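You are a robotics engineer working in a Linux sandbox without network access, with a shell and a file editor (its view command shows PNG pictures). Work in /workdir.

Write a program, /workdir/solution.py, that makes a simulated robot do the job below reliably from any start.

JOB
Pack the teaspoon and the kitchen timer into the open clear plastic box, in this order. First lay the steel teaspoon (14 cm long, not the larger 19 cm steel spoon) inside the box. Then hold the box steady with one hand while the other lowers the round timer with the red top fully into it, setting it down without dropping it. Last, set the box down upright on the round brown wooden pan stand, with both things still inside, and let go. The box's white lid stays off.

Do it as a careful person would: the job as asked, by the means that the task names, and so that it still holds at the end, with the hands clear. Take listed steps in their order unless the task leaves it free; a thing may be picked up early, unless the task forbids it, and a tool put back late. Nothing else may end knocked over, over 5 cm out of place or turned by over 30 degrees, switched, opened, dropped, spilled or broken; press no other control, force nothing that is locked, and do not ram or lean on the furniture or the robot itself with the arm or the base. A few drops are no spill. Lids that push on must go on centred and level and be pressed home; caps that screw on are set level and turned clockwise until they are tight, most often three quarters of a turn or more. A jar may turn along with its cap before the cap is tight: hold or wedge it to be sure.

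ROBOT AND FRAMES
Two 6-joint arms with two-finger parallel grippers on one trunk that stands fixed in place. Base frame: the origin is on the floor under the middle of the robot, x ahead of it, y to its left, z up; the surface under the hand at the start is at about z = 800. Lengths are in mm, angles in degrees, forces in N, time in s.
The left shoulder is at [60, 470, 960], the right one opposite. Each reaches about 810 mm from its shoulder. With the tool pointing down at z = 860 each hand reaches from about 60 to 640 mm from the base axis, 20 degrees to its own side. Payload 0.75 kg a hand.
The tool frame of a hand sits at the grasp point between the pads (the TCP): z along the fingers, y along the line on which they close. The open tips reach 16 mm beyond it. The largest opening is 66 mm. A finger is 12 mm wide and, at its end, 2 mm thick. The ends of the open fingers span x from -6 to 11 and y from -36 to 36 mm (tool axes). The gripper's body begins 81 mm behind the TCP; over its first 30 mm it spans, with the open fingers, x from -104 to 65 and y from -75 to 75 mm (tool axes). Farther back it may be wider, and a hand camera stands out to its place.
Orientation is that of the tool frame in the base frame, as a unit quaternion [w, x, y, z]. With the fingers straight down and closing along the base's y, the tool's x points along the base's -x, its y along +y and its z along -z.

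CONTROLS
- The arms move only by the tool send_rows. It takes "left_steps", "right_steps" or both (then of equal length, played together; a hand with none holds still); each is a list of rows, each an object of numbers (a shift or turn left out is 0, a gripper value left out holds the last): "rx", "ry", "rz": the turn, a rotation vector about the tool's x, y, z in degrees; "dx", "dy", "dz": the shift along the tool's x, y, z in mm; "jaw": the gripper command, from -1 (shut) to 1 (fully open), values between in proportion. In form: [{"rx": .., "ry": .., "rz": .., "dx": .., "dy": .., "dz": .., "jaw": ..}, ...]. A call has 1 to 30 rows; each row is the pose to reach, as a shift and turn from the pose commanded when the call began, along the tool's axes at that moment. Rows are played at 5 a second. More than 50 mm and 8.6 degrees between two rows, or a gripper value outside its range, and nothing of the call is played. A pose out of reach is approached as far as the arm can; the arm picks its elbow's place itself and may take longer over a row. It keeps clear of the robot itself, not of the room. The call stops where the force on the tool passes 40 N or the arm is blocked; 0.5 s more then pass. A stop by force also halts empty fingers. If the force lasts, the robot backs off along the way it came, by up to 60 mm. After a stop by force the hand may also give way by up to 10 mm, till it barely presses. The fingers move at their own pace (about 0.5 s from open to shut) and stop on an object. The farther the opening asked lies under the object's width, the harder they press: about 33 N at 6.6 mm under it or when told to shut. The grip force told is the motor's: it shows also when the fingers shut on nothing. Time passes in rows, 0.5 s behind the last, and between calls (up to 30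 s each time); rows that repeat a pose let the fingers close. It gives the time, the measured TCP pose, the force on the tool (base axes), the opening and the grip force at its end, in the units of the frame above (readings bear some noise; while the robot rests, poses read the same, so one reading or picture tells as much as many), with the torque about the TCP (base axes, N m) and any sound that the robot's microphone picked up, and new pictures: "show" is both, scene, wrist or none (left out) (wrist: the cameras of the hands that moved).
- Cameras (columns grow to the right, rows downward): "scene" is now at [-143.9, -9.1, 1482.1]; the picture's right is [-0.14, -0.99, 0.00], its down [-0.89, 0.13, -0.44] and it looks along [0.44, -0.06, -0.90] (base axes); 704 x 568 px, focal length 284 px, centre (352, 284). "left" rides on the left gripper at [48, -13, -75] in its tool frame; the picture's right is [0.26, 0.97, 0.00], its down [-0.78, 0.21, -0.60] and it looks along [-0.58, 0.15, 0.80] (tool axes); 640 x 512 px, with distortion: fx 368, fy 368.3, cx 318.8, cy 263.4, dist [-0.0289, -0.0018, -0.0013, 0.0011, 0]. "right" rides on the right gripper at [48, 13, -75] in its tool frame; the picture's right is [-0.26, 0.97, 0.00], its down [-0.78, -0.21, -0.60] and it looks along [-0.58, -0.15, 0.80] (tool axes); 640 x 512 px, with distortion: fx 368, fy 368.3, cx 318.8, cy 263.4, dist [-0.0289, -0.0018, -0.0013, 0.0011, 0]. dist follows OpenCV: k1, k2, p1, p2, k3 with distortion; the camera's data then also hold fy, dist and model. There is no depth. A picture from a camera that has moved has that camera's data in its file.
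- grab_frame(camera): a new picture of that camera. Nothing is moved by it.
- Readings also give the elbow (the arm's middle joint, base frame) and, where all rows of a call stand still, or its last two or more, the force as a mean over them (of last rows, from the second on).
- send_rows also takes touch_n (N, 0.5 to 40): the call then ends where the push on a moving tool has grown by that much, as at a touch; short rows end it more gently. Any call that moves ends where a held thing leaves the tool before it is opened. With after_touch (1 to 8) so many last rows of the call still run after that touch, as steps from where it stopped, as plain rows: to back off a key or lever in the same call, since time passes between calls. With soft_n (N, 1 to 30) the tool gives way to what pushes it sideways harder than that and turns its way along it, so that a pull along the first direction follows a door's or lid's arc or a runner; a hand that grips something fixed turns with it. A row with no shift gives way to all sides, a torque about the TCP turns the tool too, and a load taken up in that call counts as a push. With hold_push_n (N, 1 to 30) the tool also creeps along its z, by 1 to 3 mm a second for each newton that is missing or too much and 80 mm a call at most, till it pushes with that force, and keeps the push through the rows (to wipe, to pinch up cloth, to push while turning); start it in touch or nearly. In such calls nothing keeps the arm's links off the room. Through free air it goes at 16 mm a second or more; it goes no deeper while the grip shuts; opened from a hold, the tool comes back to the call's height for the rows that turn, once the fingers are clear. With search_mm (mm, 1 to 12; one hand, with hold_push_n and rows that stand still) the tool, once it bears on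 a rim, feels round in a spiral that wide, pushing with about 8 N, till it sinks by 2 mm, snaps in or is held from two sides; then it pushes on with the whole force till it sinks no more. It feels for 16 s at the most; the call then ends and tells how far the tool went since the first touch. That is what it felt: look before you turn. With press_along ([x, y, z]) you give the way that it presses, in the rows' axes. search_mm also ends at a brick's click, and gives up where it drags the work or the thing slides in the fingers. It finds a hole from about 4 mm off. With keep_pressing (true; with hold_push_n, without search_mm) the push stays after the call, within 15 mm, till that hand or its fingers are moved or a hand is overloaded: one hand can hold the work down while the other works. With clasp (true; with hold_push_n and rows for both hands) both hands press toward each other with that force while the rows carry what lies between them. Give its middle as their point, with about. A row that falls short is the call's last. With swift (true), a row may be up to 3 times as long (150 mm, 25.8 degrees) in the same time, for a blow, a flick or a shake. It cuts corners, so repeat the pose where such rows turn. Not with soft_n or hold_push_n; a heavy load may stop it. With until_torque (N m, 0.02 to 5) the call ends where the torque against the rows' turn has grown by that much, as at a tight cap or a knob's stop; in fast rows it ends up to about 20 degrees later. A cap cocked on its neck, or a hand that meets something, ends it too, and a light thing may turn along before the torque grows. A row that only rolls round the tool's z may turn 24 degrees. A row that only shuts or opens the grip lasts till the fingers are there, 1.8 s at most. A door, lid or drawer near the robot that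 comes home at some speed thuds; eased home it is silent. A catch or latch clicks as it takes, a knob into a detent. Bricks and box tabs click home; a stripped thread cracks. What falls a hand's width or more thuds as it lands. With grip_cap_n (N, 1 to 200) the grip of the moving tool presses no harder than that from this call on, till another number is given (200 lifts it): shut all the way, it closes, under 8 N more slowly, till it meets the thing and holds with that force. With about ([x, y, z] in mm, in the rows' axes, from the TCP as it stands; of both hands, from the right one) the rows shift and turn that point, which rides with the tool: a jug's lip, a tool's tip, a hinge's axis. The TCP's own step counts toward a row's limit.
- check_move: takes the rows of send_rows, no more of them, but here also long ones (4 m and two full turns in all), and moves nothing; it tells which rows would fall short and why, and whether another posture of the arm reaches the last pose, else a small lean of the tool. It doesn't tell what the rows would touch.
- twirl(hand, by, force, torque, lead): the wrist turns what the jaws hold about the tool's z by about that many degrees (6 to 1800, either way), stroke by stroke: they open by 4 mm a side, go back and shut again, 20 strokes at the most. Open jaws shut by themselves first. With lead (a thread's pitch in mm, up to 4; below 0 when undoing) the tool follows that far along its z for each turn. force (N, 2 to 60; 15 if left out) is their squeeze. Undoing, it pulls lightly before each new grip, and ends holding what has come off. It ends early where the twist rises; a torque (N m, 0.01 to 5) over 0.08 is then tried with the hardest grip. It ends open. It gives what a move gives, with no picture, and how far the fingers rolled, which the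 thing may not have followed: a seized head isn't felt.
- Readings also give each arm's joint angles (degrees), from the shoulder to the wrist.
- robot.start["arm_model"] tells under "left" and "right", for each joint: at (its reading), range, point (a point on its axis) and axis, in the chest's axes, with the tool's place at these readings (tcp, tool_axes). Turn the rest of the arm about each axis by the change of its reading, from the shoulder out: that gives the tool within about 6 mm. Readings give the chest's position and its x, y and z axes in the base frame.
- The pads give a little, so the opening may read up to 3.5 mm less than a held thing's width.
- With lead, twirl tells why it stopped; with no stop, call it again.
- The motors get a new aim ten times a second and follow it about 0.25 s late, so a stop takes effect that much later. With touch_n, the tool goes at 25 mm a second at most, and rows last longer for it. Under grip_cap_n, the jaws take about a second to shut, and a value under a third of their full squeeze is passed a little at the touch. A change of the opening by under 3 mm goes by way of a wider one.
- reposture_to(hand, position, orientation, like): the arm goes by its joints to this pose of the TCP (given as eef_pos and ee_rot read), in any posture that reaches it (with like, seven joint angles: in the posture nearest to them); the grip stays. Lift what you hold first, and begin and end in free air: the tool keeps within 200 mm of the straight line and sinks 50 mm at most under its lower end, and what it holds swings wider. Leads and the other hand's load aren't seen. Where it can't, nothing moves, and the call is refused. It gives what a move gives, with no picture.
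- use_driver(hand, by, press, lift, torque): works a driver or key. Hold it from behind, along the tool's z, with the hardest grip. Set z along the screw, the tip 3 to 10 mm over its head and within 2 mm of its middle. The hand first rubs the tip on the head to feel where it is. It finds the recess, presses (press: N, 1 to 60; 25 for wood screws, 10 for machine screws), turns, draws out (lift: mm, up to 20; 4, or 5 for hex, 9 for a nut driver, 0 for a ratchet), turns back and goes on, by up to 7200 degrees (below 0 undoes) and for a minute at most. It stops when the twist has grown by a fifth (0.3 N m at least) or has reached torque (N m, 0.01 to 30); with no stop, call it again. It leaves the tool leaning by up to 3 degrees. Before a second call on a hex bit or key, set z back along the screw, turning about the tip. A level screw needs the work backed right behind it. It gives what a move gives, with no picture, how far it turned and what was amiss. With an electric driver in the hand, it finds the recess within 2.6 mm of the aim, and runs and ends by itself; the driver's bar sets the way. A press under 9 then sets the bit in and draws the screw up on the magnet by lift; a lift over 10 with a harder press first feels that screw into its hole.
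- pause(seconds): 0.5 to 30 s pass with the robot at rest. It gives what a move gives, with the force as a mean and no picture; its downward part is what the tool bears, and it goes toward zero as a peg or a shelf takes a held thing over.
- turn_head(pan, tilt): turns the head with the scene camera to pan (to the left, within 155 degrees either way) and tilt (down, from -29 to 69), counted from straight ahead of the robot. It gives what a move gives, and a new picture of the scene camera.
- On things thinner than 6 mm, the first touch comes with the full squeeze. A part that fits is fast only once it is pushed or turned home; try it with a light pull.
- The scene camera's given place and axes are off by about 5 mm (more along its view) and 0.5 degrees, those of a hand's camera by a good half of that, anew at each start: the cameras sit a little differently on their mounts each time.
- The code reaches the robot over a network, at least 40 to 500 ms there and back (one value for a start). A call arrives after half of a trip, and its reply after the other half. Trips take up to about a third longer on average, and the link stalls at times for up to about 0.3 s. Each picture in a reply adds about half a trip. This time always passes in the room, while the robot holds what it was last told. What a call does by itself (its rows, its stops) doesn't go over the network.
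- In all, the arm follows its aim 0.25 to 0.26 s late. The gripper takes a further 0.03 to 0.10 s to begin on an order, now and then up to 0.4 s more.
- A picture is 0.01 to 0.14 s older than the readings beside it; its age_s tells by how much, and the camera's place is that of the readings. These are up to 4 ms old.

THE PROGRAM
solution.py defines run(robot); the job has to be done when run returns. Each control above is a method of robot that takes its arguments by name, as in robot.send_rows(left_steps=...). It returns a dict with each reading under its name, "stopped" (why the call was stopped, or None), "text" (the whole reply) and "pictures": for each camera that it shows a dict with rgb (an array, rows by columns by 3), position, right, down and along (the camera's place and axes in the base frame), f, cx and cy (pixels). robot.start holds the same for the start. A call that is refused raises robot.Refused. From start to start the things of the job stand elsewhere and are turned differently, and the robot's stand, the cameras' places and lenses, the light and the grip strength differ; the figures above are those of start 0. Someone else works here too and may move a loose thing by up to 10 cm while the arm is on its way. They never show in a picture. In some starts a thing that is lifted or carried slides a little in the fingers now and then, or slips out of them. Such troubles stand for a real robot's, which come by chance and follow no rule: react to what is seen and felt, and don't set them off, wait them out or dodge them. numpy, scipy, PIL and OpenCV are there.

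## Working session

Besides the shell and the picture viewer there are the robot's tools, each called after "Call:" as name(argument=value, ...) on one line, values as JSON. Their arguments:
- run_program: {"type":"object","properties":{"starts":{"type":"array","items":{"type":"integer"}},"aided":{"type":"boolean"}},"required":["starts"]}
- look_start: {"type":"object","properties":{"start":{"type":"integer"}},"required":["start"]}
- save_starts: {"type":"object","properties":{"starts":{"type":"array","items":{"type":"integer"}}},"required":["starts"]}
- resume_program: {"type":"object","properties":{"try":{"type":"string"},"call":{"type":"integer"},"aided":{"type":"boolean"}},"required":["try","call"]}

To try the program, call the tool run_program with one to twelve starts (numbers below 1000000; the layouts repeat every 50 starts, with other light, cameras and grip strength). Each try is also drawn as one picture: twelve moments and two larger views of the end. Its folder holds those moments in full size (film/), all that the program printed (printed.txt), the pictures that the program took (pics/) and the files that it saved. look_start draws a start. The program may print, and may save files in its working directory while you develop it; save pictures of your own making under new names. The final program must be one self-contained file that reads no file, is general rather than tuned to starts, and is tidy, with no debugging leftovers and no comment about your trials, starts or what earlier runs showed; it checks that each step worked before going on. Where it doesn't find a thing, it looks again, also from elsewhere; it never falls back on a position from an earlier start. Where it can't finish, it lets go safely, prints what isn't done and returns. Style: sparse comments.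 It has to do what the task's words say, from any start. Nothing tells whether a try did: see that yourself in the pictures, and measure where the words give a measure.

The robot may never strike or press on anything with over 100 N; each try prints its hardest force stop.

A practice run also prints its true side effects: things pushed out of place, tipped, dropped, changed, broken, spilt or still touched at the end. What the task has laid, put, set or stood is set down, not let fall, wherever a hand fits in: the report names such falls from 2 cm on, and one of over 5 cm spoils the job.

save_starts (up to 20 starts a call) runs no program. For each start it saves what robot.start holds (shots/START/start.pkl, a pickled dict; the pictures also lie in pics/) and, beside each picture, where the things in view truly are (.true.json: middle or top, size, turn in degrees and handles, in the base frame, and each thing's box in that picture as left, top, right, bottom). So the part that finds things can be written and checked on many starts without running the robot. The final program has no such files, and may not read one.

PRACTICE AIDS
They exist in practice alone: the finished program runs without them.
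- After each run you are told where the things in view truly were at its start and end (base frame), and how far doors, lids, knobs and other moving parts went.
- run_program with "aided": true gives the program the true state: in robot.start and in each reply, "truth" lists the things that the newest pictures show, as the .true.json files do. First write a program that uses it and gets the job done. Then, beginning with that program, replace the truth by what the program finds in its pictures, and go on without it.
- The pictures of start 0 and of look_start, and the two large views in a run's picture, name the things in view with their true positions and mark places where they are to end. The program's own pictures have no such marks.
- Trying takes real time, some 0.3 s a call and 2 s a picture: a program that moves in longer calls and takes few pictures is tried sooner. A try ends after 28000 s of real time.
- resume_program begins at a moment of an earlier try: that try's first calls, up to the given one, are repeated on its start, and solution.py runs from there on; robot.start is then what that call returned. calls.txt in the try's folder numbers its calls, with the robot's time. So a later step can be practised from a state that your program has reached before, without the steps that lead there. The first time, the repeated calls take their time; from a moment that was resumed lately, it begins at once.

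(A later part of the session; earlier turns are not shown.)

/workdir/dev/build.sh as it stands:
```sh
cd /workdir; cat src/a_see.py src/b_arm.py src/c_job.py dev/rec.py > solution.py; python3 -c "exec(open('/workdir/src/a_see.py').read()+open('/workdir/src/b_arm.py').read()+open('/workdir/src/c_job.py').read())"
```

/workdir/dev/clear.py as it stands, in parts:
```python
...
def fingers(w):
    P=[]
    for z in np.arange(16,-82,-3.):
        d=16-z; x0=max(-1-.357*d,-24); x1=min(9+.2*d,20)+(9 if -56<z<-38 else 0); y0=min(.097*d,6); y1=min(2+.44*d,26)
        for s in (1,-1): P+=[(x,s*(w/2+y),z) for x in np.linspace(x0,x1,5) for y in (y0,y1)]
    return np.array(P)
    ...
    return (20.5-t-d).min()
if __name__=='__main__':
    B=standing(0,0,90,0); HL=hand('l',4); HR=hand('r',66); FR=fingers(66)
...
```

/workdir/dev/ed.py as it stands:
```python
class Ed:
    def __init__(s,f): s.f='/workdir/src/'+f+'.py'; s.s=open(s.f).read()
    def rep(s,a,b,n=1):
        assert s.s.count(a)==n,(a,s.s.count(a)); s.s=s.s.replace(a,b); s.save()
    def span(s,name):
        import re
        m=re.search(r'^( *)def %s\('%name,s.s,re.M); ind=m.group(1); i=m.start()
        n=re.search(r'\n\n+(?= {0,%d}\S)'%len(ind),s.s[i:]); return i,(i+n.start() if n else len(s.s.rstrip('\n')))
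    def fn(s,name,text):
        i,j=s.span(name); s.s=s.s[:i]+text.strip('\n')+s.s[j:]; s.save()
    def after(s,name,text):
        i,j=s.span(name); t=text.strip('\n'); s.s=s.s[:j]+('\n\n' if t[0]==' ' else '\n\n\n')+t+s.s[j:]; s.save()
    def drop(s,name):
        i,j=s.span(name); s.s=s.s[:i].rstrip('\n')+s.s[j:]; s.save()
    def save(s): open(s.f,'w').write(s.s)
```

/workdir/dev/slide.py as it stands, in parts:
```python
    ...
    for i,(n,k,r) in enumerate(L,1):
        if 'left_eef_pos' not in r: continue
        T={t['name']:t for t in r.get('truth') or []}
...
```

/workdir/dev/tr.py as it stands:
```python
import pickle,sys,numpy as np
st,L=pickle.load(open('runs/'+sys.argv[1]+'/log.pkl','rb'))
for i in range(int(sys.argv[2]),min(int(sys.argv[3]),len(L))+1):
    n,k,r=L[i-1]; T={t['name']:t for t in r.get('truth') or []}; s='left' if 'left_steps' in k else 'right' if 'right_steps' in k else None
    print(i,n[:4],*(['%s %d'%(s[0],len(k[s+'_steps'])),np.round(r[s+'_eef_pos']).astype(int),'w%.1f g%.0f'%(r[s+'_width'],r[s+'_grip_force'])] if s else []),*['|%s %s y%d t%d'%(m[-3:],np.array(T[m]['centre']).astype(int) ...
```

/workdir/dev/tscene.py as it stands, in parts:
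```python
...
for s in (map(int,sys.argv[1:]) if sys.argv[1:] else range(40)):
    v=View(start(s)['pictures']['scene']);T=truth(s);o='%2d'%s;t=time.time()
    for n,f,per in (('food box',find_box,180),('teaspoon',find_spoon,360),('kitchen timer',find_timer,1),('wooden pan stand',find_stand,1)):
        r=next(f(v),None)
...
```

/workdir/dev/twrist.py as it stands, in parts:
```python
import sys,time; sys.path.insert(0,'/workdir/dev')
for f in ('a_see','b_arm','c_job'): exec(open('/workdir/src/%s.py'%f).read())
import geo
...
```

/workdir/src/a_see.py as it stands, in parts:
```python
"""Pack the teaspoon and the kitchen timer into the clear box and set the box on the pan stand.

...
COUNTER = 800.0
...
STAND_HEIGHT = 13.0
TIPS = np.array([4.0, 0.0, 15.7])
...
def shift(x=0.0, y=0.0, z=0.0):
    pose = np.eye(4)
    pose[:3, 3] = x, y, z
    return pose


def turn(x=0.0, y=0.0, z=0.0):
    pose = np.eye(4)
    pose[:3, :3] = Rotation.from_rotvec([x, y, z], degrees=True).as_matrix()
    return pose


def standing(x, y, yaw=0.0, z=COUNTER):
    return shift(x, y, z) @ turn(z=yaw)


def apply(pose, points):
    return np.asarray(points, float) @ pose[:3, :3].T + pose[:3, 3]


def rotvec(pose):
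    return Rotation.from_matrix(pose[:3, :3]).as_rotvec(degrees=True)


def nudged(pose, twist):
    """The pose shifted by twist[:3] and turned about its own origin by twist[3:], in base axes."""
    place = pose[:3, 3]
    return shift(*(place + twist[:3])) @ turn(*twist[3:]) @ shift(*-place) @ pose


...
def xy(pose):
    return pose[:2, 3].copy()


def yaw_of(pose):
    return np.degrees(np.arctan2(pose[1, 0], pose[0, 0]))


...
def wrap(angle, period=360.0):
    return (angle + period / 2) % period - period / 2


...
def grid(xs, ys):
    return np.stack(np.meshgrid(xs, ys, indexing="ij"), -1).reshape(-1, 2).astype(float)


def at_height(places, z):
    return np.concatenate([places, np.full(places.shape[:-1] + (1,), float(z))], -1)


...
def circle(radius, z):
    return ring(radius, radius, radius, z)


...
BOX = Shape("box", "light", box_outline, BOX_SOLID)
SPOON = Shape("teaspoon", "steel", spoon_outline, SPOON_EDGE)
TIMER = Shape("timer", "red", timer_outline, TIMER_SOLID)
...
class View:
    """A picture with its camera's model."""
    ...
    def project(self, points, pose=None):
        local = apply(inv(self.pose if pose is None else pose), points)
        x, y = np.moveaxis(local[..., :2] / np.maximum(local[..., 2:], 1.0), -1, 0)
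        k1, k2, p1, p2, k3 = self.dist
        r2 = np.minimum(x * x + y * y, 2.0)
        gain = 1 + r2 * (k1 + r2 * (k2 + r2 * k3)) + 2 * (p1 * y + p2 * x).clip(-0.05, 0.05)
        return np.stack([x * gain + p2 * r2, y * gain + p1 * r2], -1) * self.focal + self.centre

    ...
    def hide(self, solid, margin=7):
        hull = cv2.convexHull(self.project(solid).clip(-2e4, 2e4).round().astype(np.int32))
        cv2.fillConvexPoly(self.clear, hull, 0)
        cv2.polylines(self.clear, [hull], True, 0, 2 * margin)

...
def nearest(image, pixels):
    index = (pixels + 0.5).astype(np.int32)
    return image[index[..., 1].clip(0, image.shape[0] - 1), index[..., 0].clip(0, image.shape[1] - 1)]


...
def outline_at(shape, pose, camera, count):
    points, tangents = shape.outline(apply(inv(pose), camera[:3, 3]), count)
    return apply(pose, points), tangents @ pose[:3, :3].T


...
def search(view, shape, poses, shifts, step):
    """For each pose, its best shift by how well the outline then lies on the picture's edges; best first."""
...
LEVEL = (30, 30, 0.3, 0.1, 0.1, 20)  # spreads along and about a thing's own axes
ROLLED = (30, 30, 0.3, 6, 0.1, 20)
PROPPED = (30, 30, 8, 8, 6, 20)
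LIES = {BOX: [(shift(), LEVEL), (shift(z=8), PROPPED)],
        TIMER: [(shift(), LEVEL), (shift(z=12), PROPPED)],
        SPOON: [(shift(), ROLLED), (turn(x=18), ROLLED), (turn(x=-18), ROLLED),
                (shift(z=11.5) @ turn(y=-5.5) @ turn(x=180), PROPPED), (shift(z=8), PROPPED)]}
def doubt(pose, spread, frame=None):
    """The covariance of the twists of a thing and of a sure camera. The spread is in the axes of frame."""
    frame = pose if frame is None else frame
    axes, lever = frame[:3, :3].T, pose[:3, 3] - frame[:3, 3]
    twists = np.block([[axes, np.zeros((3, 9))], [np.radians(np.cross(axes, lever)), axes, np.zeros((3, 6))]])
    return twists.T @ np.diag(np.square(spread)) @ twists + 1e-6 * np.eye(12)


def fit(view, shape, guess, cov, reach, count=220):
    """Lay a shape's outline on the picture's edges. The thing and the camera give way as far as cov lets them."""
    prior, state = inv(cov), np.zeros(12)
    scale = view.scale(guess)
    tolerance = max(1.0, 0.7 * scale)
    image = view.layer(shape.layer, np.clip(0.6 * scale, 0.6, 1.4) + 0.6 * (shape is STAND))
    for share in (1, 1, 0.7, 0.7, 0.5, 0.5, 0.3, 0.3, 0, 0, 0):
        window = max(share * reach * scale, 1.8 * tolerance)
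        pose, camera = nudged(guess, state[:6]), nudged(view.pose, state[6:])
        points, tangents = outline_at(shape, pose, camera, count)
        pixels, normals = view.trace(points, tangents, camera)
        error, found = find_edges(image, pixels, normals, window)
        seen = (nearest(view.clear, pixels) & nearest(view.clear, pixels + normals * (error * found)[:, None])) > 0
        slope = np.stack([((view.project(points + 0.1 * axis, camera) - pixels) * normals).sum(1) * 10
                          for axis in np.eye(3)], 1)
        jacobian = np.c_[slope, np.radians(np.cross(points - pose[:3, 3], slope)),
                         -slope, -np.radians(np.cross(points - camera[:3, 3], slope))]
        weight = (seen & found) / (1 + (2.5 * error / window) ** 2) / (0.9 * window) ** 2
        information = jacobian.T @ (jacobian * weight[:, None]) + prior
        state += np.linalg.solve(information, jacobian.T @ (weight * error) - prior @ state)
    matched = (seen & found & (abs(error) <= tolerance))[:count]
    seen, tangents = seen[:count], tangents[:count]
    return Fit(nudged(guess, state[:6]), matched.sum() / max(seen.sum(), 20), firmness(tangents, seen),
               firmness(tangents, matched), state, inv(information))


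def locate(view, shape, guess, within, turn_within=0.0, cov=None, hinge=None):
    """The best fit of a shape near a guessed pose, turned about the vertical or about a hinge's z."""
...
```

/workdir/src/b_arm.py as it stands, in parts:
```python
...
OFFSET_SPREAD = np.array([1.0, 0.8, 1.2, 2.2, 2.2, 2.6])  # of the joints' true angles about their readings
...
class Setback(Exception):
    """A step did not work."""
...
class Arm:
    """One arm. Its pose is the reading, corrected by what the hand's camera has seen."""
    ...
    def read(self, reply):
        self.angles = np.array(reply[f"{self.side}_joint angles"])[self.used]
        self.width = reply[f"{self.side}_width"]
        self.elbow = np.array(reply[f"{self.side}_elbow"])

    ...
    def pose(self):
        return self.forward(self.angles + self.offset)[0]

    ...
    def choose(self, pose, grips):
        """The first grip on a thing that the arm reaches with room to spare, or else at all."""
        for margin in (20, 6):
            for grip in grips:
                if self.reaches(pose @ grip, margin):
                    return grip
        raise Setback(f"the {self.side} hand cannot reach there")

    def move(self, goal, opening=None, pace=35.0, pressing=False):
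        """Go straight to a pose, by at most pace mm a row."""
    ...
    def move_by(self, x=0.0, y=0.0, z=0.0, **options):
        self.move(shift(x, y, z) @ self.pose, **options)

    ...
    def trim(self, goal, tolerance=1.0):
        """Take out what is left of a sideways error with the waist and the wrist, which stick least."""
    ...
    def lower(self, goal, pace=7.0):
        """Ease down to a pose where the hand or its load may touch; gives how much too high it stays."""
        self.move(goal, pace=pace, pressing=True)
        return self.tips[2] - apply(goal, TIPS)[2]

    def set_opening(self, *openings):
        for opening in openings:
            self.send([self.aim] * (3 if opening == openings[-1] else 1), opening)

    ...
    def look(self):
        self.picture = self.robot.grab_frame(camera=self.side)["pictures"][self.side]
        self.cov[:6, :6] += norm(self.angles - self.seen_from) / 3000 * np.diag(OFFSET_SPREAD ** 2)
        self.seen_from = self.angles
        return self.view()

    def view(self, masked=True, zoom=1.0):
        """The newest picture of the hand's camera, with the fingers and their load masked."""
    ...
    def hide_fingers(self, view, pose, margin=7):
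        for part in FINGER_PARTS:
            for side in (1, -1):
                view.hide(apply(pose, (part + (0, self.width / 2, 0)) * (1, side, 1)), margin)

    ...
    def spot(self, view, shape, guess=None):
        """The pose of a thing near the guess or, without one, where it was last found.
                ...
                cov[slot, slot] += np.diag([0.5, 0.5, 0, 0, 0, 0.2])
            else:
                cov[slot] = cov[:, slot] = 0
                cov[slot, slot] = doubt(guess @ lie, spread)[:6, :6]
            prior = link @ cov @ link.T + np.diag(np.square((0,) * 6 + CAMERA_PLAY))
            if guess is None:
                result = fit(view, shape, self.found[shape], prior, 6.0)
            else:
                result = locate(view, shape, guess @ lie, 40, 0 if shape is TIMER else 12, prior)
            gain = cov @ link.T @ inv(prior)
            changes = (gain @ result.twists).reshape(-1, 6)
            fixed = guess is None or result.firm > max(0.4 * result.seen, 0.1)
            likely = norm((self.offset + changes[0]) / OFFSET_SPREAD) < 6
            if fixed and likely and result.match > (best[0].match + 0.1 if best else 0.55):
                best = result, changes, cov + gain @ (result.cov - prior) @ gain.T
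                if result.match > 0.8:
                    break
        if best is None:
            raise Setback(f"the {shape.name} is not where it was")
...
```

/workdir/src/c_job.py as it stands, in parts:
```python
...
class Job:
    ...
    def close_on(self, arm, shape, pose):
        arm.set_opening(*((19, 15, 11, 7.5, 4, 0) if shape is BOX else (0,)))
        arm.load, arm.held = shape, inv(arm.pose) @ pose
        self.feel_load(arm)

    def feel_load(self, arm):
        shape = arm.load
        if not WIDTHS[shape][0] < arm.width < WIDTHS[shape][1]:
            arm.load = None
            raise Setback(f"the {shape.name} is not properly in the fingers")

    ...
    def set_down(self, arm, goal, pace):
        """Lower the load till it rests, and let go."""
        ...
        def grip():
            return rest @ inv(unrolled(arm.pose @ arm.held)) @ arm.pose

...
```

View /tmp/a.png

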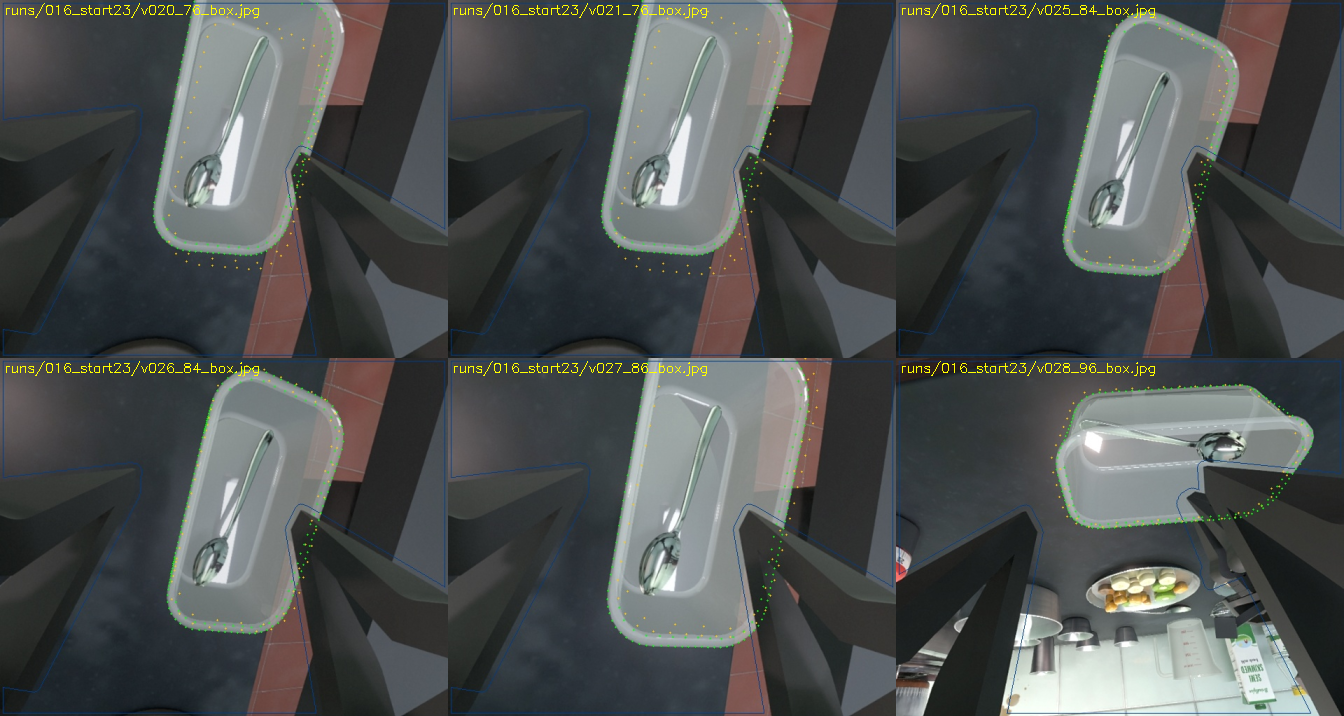

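```bash
cd /workdir; cat > dev/replay.py <<'E'
import sys,pickle,glob,os
src=''.join(open('/workdir/src/%s.py'%f).read() for f in ('a_see','b_arm','c_job'))
src=src.replace('/ (0.9 * window) ** 2','/ (SIG * window) ** 2').replace('result = locate(view, shape, guess @ lie, 40, 0 if shape is TIMER else 12, prior)','result = locate(view, shape, guess @ lie, 24, 0 if shape is TIMER else 8, prior)').replace('            gain = cov @ link.T @ inv(prior)\n','            gain = cov @ link.T @ inv(prior); LAST[:]=[result.match,result.twists[6:]@inv(prior[6:,6:])@result.twists[6:]]\n')
exec(src); LAST=[]
np.set_printoptions(suppress=True,precision=1,linewidth=200)
SH={s.name:s for s in (BOX,SPOON,TIMER)}; TN={'box':'food box','teaspoon':'teaspoon','timer':'kitchen timer'}
for s in LIES: LIES[s]=LIES[s][:1]
class Rb: pass
def spots(d):
    st,L=pickle.load(open(d+'/log.pkl','rb')); F=pickle.load(open(d+'/fits.pkl','rb')); out={'left':[],'right':[]}; T={}
    txt=open(d+'/log.txt').read(); done=set()
    for nv,c,name,vp,clear,guess,r in F:
        n,k,rep=L[c-1]; side=k.get('camera')
        if side not in out or abs(r[4][6:]).max()<.01 or (c,name) in done: continue
        done.add((c,name))
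        if r[1]<.5: continue
        last=[x[2] for x in L[:c] if 'left_eef_pos' in x[2]][-1]; t=[t for x in L[:c] for t in x[2].get('truth') or [] if t['name']==TN[name]][-1]
        out[side].append((nv,SH[name],rep['pictures'][side],last,vp,np.unpackbits(clear).reshape(512,640),guess,t,last[side+'_eef_pos'][2]>(908 if name=='teaspoon' else 922)))
    return st,out
def play(st,side,S,truth=False):
    r=Rb(); r.start=st; a=Arm(r,side); res=[]
    for i,(nv,sh,pic,last,vp,clear,guess,t,first) in enumerate(S*(2 if truth else 1)):
        a.read(last)
        if i==0: a.mount=inv(a.pose)@vp
        a.picture=pic; a.cov[:6,:6]+=norm(a.angles-a.seen_from)/3000*np.diag(OFFSET_SPREAD**2); a.seen_from=a.angles
        v=a.view(); v.clear=clear
        try: p=a.spot(v,sh,standing(*xy(guess),yaw_of(guess)) if first else None)
        except Setback: res.append(None); continue
        if truth:
            f=6+6*list(a.found).index(sh); idx=[f,f+1]+([f+5] if sh is not TIMER else []); H=np.eye(24)[idx]
            z=np.r_[np.array(t['centre'][:2])-xy(a.found[sh]),wrap(t['yaw']-yaw_of(a.found[sh]),180)][:len(idx)]
            K=a.cov@H.T@inv(H@a.cov@H.T+np.eye(len(idx))); ch=(K@z).reshape(-1,6); a.cov=a.cov-K@H@a.cov; a.offset=a.offset+ch[0]
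            a.found={o:nudged(q,c) for (o,q),c in zip(a.found.items(),ch[1:])}
        res.append((a.pose,*LAST,a.offset))
    return res[-len(S):]
def one(d):
    global SIG
    st,out=spots(d); R=[]
    for side,S in out.items():
        if not S: continue
        SIG=.5; ref=play(st,side,S,True)
        for SIG in SIGS:
            for i,(s,a,b) in enumerate(zip(S,play(st,side,S),ref)):
                if a is None or b is None: R.append((SIG,d,side,i,s[1].name,s[-1],np.nan,np.nan,0,0,None)); continue
                R.append((SIG,d,side,i,s[1].name,s[-1],(apply(a[0],TIPS)-apply(b[0],TIPS))[2],norm(rotvec(a[0]@inv(b[0]))[:2]),a[1],a[2],b[3]))
    return R
SIGS=[.9,.5,.3]
if __name__=='__main__':
    from multiprocessing import Pool
    R=sum(Pool(2).map(one,sorted(glob.glob('runs/01[56]_*'))),[]); pickle.dump(R,open('/tmp/R.pkl','wb'))
    for g in SIGS:
        for nm,sel in (('first',lambda r:r[3]==0),('sights',lambda r:r[3]>0 and r[5]),('box2',lambda r:not r[5] and r[4]=='box'),('spoon2',lambda r:not r[5] and r[4]=='teaspoon'),('timer2',lambda r:not r[5] and r[4]=='timer')):
            A=np.array([r[6:10] for r in R if r[0]==g and sel(r)]); bad=np.isnan(A[:,0]); A=A[~bad]
            print(g,nm,len(A),'fail',bad.sum(),'z rms %.1f max %.1f | tilt rms %.1f max %.1f | match min %.2f | maha med %.1f max %.1f'%(np.sqrt((A[:,0]**2).mean()),abs(A[:,0]).max(),np.sqrt((A[:,1]**2).mean()),A[:,1].max(),A[:,2].min(),np.median(A[:,3]),A[:,3].max()))
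    O=np.array([r[-1] for r in R if r[0]==.5 and r[3]==1 and r[-1] is not None]); print(O.std(0),abs(O).max(0),O.mean(0))
E
time OMP_NUM_THREADS=1 OPENBLAS_NUM_THREADS=1 python3 dev/replay.py 2>&1 | tail -20
```

```text
0.9 first 32 fail 0 z rms 1.1 max 4.2 | tilt rms 1.5 max 5.2 | match min 0.69 | maha med 0.5 max 3.9
0.9 sights 80 fail 9 z rms 0.6 max 3.9 | tilt rms 0.5 max 2.5 | match min 0.72 | maha med 0.8 max 5.0
0.9 box2 50 fail 0 z rms 0.5 max 3.1 | tilt rms 0.5 max 1.8 | match min 0.69 | maha med 0.8 max 4.1
0.9 spoon2 16 fail 0 z rms 0.7 max 1.4 | tilt rms 1.0 max 2.2 | match min 0.66 | maha med 0.5 max 2.0
0.9 timer2 30 fail 0 z rms 0.1 max 0.4 | tilt rms 0.2 max 0.4 | match min 0.99 | maha med 0.3 max 1.7
0.5 first 32 fail 0 z rms 0.8 max 2.3 | tilt rms 1.1 max 3.3 | match min 0.72 | maha med 0.7 max 6.9
0.5 sights 80 fail 9 z rms 0.3 max 0.8 | tilt rms 0.3 max 0.9 | match min 0.74 | maha med 1.3 max 19.9
0.5 box2 50 fail 0 z rms 0.2 max 0.6 | tilt rms 0.2 max 0.6 | match min 0.88 | maha med 1.2 max 5.2
0.5 spoon2 16 fail 0 z rms 0.7 max 1.8 | tilt rms 0.9 max 2.0 | match min 0.66 | maha med 1.1 max 2.1
0.5 timer2 30 fail 0 z rms 0.1 max 0.3 | tilt rms 0.1 max 0.2 | match min 1.00 | maha med 0.6 max 2.7
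0.3 first 32 fail 0 z rms 1.0 max 3.2 | tilt rms 1.1 max 3.2 | match min 0.72 | maha med 0.8 max 7.6
0.3 sights 80 fail 9 z rms 0.3 max 1.2 | tilt rms 0.3 max 1.1 | match min 0.72 | maha med 2.4 max 32.2
0.3 box2 50 fail 0 z rms 0.2 max 0.7 | tilt rms 0.3 max 0.6 | match min 0.89 | maha med 2.1 max 9.4
0.3 spoon2 16 fail 0 z rms 0.8 max 2.3 | tilt rms 1.0 max 2.1 | match min 0.66 | maha med 2.1 max 6.3
0.3 timer2 30 fail 0 z rms 0.1 max 0.3 | tilt rms 0.1 max 0.3 | match min 0.99 | maha med 0.8 max 6.3
[0.8 0.7 1.1 2.3 1.7 2.4] [2.3 2.  2.9 7.1 4.2 6.3] [-0.2 -0.2 -0.   0.6  0.2 -0.7]
real	0m29.068s
user	0m55.925s
sys	0m1.134s
```

```bash
cd /workdir/dev; python3 - <<'E'
from ed import Ed
e=Ed('a_see')
e.rep('/ (0.9 * window) ** 2','/ (0.5 * window) ** 2')
e.rep('''LIES = {BOX: [(shift(), LEVEL), (shift(z=8), PROPPED)],
        TIMER: [(shift(), LEVEL), (shift(z=12), PROPPED)],
        SPOON: [(shift(), ROLLED), (turn(x=18), ROLLED), (turn(x=-18), ROLLED),
                (shift(z=11.5) @ turn(y=-5.5) @ turn(x=180), PROPPED), (shift(z=8), PROPPED)]}
''','''LIES = {  # the ways a thing may lie: pose, spread and how much better it has to fit than the usual way
    BOX: [(shift(), LEVEL, 0), (shift(z=8), PROPPED, 0.3)],
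    TIMER: [(shift(), LEVEL, 0), (shift(z=12), PROPPED, 0.15)],
    SPOON: [(shift(), ROLLED, 0), (turn(x=18), ROLLED, 0.08), (turn(x=-18), ROLLED, 0.08),
            (shift(z=11.5) @ turn(y=-5.5) @ turn(x=180), PROPPED, 0.2), (shift(z=8), PROPPED, 0.2)]}
''')
e=Ed('b_arm')
e.rep('for lie, spread in [(None, None)] if guess is None else LIES[shape]:','for lie, spread, handicap in LIES[shape][:1] if guess is None else LIES[shape]:')
e.rep('slot, best = slice(first, first + 6), None','slot, trials = slice(first, first + 6), []')
e.rep('''            likely = norm((self.offset + changes[0]) / OFFSET_SPREAD) < 6
            if fixed and likely and result.match > (best[0].match + 0.1 if best else 0.55):
                best = result, changes, cov + gain @ (result.cov - prior) @ gain.T
                if result.match > 0.8:
                    break
        if best is None:
            raise Setback(f"the {shape.name} is not where it was")
        result, changes, self.cov = best
''','''            merit = result.match - 0.006 * result.twists[6:] @ inv(prior[6:, 6:]) @ result.twists[6:]
            if fixed and merit > 0.52:
                trials.append((merit - handicap, result, changes, cov + gain @ (result.cov - prior) @ gain.T))
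                if merit > 0.85:
                    break
        if not trials:
            raise Setback(f"the {shape.name} is not where it was")
        _, result, changes, self.cov = max(trials, key=lambda trial: trial[0])
''')
e=Ed('c_job')
e.rep('SPOON: (1.5, 12)','SPOON: (0.9, 12)')
e.rep('''RELEASES =''','''CLOSINGS = {SPOON: (20, 13, 7, 0), TIMER: (0,), BOX: (19, 15, 11, 7.5, 4, 0)}  # stepwise, so that nothing is jolted
RELEASES =''')
e.rep('arm.set_opening(*((19, 15, 11, 7.5, 4, 0) if shape is BOX else (0,)))','arm.set_opening(*CLOSINGS[shape])')
e.fn('examine_load','''
    def examine_load(self, arm):
        """Measure how the spoon or the timer lies in the fingers."""
        self.feel_load(arm)
        arm.look()
        view, guess = arm.view(masked=False), arm.pose @ arm.held
        hinge = arm.pose @ shift(4, 0, 6) @ turn(x=90)
        if arm.load is TIMER:
            arm.hide_fingers(view, arm.pose)
        result = locate(view, arm.load, guess, 6, 0, doubt(guess, (4, 4, 3, 4, 4, 6), hinge))
        if result.match > 0.5:
            arm.held = inv(arm.pose) @ result.pose
''')
e.rep('''            arm.lower(goal)
        self.close_on(arm, SPOON, spoon)''','''            arm.lower(goal)
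        arm.trim(goal, 2)
        self.close_on(arm, SPOON, spoon)''')
e.rep('''        self.examine_load(arm)
        arm.move(standing(*xy(box), yaw_of(box), COUNTER + 35) @ inv(arm.held), pace=8)
        rests = [standing(0, 0, yaw_of(box) + turned, STAND_HEIGHT) for turned in (0, 25, -25, 50, -50)]
''','''        grips = [standing(0, 0, yaw_of(box) + turned, STAND_HEIGHT) @ inv(arm.held) for turned in (0, 25, -25, 50, -50)]
''')
e.rep('''            place = stand @ arm.choose(stand, [rest @ inv(arm.held) for rest in rests]) @ arm.held
            arm.move(shift(z=20) @ place @ inv(arm.held), pace=20)
            self.examine_load(arm)
''','''            goal = stand @ arm.choose(stand, grips)
            arm.move(shift(z=24) @ goal, pace=20)
            self.feel_load(arm)
''')
e.rep('doubt(place, (30','doubt(stand, (30')
e.rep('self.set_down(arm, place @ inv(arm.held), 5)','self.set_down(arm, goal, 5)')
e.rep('locate(view, TIMER, box.pose @ shift(z=12), 40)','locate(view, TIMER, box.pose @ shift(z=10), 44, 0, doubt(box.pose, PROPPED))')
e=Ed('a_see')
e.fn('locate','''
def locate(view, shape, guess, within, turn_within=0.0, cov=None):
    """The best fit of a shape near a guessed pose."""
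    cov = doubt(guess, LEVEL) if cov is None else cov
    step = 3.0 if shape is SPOON else 4.0
    span = step * np.arange(-(within // step), within // step + 1)
    turns = 4.0 * np.arange(-(turn_within // 4), turn_within // 4 + 1)
    poses = [nudged(guess, np.r_[0, 0, 0, 0, 0, angle]) for angle in turns]
    ranked = search(view, shape, poses, at_height(grid(span, span), 0), step)
    fits = [fit(view, shape, pose, cov, 1.5 * step) for _, pose in ranked[:3]]
    return max(fits, key=lambda result: result.match + 0.5 * result.firm)
''')
E
cd ..; sh dev/build.sh
for d in runs/016_*; do awk '/jaw 0 w/{f=1} /jaw 13/{f=0} f' $d/log.txt | grep -E "teaspoon m" | tail -3 | sed 's/  */ /g; s/.*teaspoon//; s/ s0.* d / /' | tr '\n' ' '; grep -B1 "jaw 13" $d/log.txt | head -1 | cut -d'|' -f2,3; done
```

```text
 m0.43 [-3.3 -2.2 -2.9 0.8 7.5 0.3]  m0.44 [-2.7 2.9 -4.3 9.8 0.3 0.8]  m0.41 [ 2.2 6.9 -1.8 8.4 -1.6 3.4]  d box [329, -24, 830] y-98 t0 | spoon [325, -22, 812] y72 t14 
 m0.65 [ 0.5 -1.1 2. -0.3 3.2 -0.3]  m0.56 [-0.4 -0.8 -1.7 -0.2 0.6 0. ]  m0.37 [ 3.3 -3. -1.9 7.1 -7.5 1.2]  d box [391, 42, 830] y50 t0 | spoon [390, 45, 813] y39 t6 
 m0.59 [-2.8 -0.7 -2. 0.3 3.5 -0.3]  m0.61 [0.4 3.2 1.6 4.5 0.7 0.3]  m0.47 [ 2.8 8. -0.7 12.8 -4.1 2.3]  d box [298, -77, 830] y-84 t0 | spoon [298, -79, 814] y84 t10 
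 m0.44 [-0.8 -0.8 0.3 0.4 0.5 -0.5]  m0.52 [ 0.3 0.7 -0.8 0.7 1.2 0.2]  m0.37 [ -4.7 1. 2.3 -16.4 1.5 -1.2]  d box [409, -82, 830] y-91 t0 | spoon [406, -82, 814] y79 t1 
 m0.30 [ 3.4 -0.5 2.6 -0.8 13.8 -0.6]  m0.40 [ -4.6 -0.5 2.3 6.2 -11.7 -1.7]  m0.42 [-8.5 -1.1 -1.9 6.5 -8.6 -1.5]  d box [352, -133, 830] y25 t0 | spoon [352, -133, 818] y19 t88 
 m0.69 [ 1.3 -3.2 0. 2.3 1.1 1.3]  m0.61 [ 0.6 -0.7 6.3 -3.4 -7.5 -0.4]  m0.53 [-0.6 -0.9 -1. 6.3 7.2 2.1]  d box [384, 45, 830] y164 t0 | spoon [383, 44, 811] y152 t3 
 m0.58 [-0.8 -0.4 1.3 -0.5 0.6 -1.4]  m0.56 [ 0.3 0.4 -0.2 1.3 1.7 0.7]  m0.53 [ 1.2 -2.4 -2.5 -1.5 0.2 2.2]  d box [283, -47, 830] y-96 t0 | spoon [280, -45, 815] y72 t4 
 m0.57 [-0. -0.8 -0. 0.4 -0.4 0.5]  m0.61 [-0.2 0.1 0.4 -0.4 0.4 -0.2]  m0.39 [ 6.7 -2.4 4.2 10.9 -3.6 1.1]  d box [392, -47, 830] y-87 t0 | spoon [364, 169, 807] y-1 t3 
```

```bash
cd /workdir; cat > dev/texam.py <<'E'
import sys,pickle,glob
for f in ('a_see','b_arm','c_job'): exec(open('/workdir/src/%s.py'%f).read())
np.set_printoptions(suppress=True,precision=1,linewidth=200)
class Rb: pass
ims=[]
for d in sorted(glob.glob('runs/01[56]_*')):
    st,L=pickle.load(open(d+'/log.pkl','rb')); F=pickle.load(open(d+'/fits.pkl','rb')); held=None; o=[]
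    for nv,c,name,vp,clear,guess,r in F:
        n,k,rep=L[c-1]; side=k.get('camera')
        if side=='scene': continue
        last=[x[2] for x in L[:c] if 'left_eef_pos' in x[2]][-1]
        if not hasattr(Rb,d+side):
            rb=Rb(); rb.start=st; a=Arm(rb,side); a.read(last); a.mount=inv(a.pose)@vp; setattr(Rb,d+side,a)
        if name!='teaspoon' or last[side+'_width']>12: held=None if name=='teaspoon' else held; continue
        a=getattr(Rb,d+side); a.read(last); a.picture=rep['pictures'][side]
        if held is None: held=a.mount@inv(vp)@guess
        view=a.view(); g=a.pose@held; hinge=a.pose@shift(4,0,6)@turn(x=90)
        res=locate(view,SPOON,g,6,0,doubt(g,(4,3,1.5,4,3,4),hinge)); e=inv(g)@res.pose
        o.append('m%.2f %s'%(res.match,np.r_[apply(e,(5,0,9))-(5,0,9),rotvec(e)].round().astype(int)))
        im=view.rgb[...,::-1].astype(np.uint8).copy()
        P=view.project(outline_at(SPOON,res.pose,view.pose,150)[0])
        for p in P[nearest(view.clear,P)>0]: cv2.circle(im,tuple(p.round().astype(int).tolist()),2,(0,0,255),-1)
        ims.append(cv2.resize(im[:220,210:430],(160,160),interpolation=cv2.INTER_AREA))
    print(d[5:],*o)
ims=ims[:45]; cv2.imwrite('/tmp/a.png',np.vstack([np.hstack(ims[i:i+9]) for i in range(0,45,9)]))
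E
python3 dev/texam.py | sed 's/  */ /g'
```

```text
015_start13 m0.99 [ 0 1 0 -2 0 0] m1.00 [ 0 1 0 -2 -1 0] m0.37 [ 7 -4 -2 -1 -1 2]
015_start14 m0.98 [ 0 -1 0 -2 -1 1] m0.67 [ 3 0 -1 -1 0 -3] m0.44 [-8 -8 5 -2 -6 0]
015_start15 m0.89 [ 0 -1 1 1 1 1] m0.97 [ 0 -1 0 2 0 1] m0.47 [-2 -6 2 0 -4 -3]
015_start16 m0.97 [ 0 -3 -1 3 3 4] m0.96 [ 0 -3 0 4 3 5] m0.48 [ 1 -2 2 0 -1 2]
015_start17 m0.98 [ 1 2 1 0 0 -2] m0.94 [ 1 2 1 -1 0 -2] m0.23 [-2 -2 0 0 -1 4]Traceback (most recent call last):
  File "/workdir/dev/texam.py", line 12, in <module>
    if not hasattr(Rb,d+side):
                      ~^~~~~
TypeError: can only concatenate str (not "NoneType") to str
```

View /tmp/a.png

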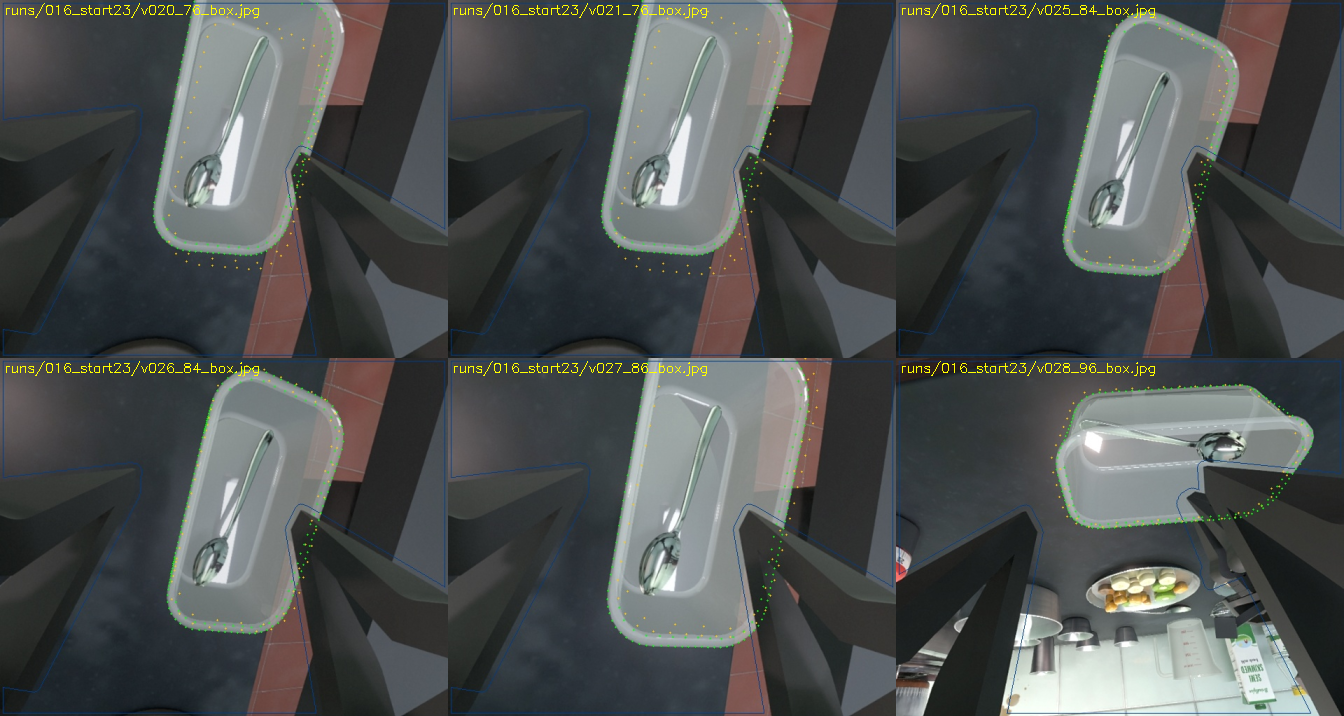

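```bash
cd /workdir/dev; python3 - <<'E'
from ed import Ed
e=Ed('c_job')
e.fn('examine_load','''
    def examine_load(self, arm):
        """Measure in the newest picture how the spoon or the timer lies in the fingers."""
        self.feel_load(arm)
        view, guess = arm.view(with_load=True), arm.pose @ arm.held
        result = locate(view, arm.load, guess, 6, 0, doubt(guess, (4, 1.5, 4, 4, 5, 3), arm.pose @ shift(4, 0, 6)))
        if result.match > 0.75:
            arm.held = inv(arm.pose) @ result.pose
''')
e.rep('''        arm.move_by(z=22, pace=10)
''','''        arm.move_by(z=22, pace=10)
        arm.look()
''')
e.rep('''        self.examine_load(arm)
        goal = arm.spot(arm.view(), BOX) @ grip()''','''        goal = arm.spot(arm.look(), BOX) @ grip()''')
e.rep('''        arm.move(shift(z=64) @ goal, pace=20)
''','''        arm.move(shift(z=64) @ goal, pace=20)
        arm.look()
''')
e=Ed('b_arm')
e.fn('view','''
    def view(self, with_load=False, zoom=1.0):
        """The newest picture of the hand's camera, with the fingers and their load masked."""
        view = View(self.picture, zoom)
        view.pose = self.pose @ self.mount
        self.hide_fingers(view, self.pose)
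        if self.load and not with_load:
            view.hide(apply(self.pose @ self.held, self.load.solid))
        return view
''')
E
cd ..; sh dev/build.sh
```

```text
(no output)
```

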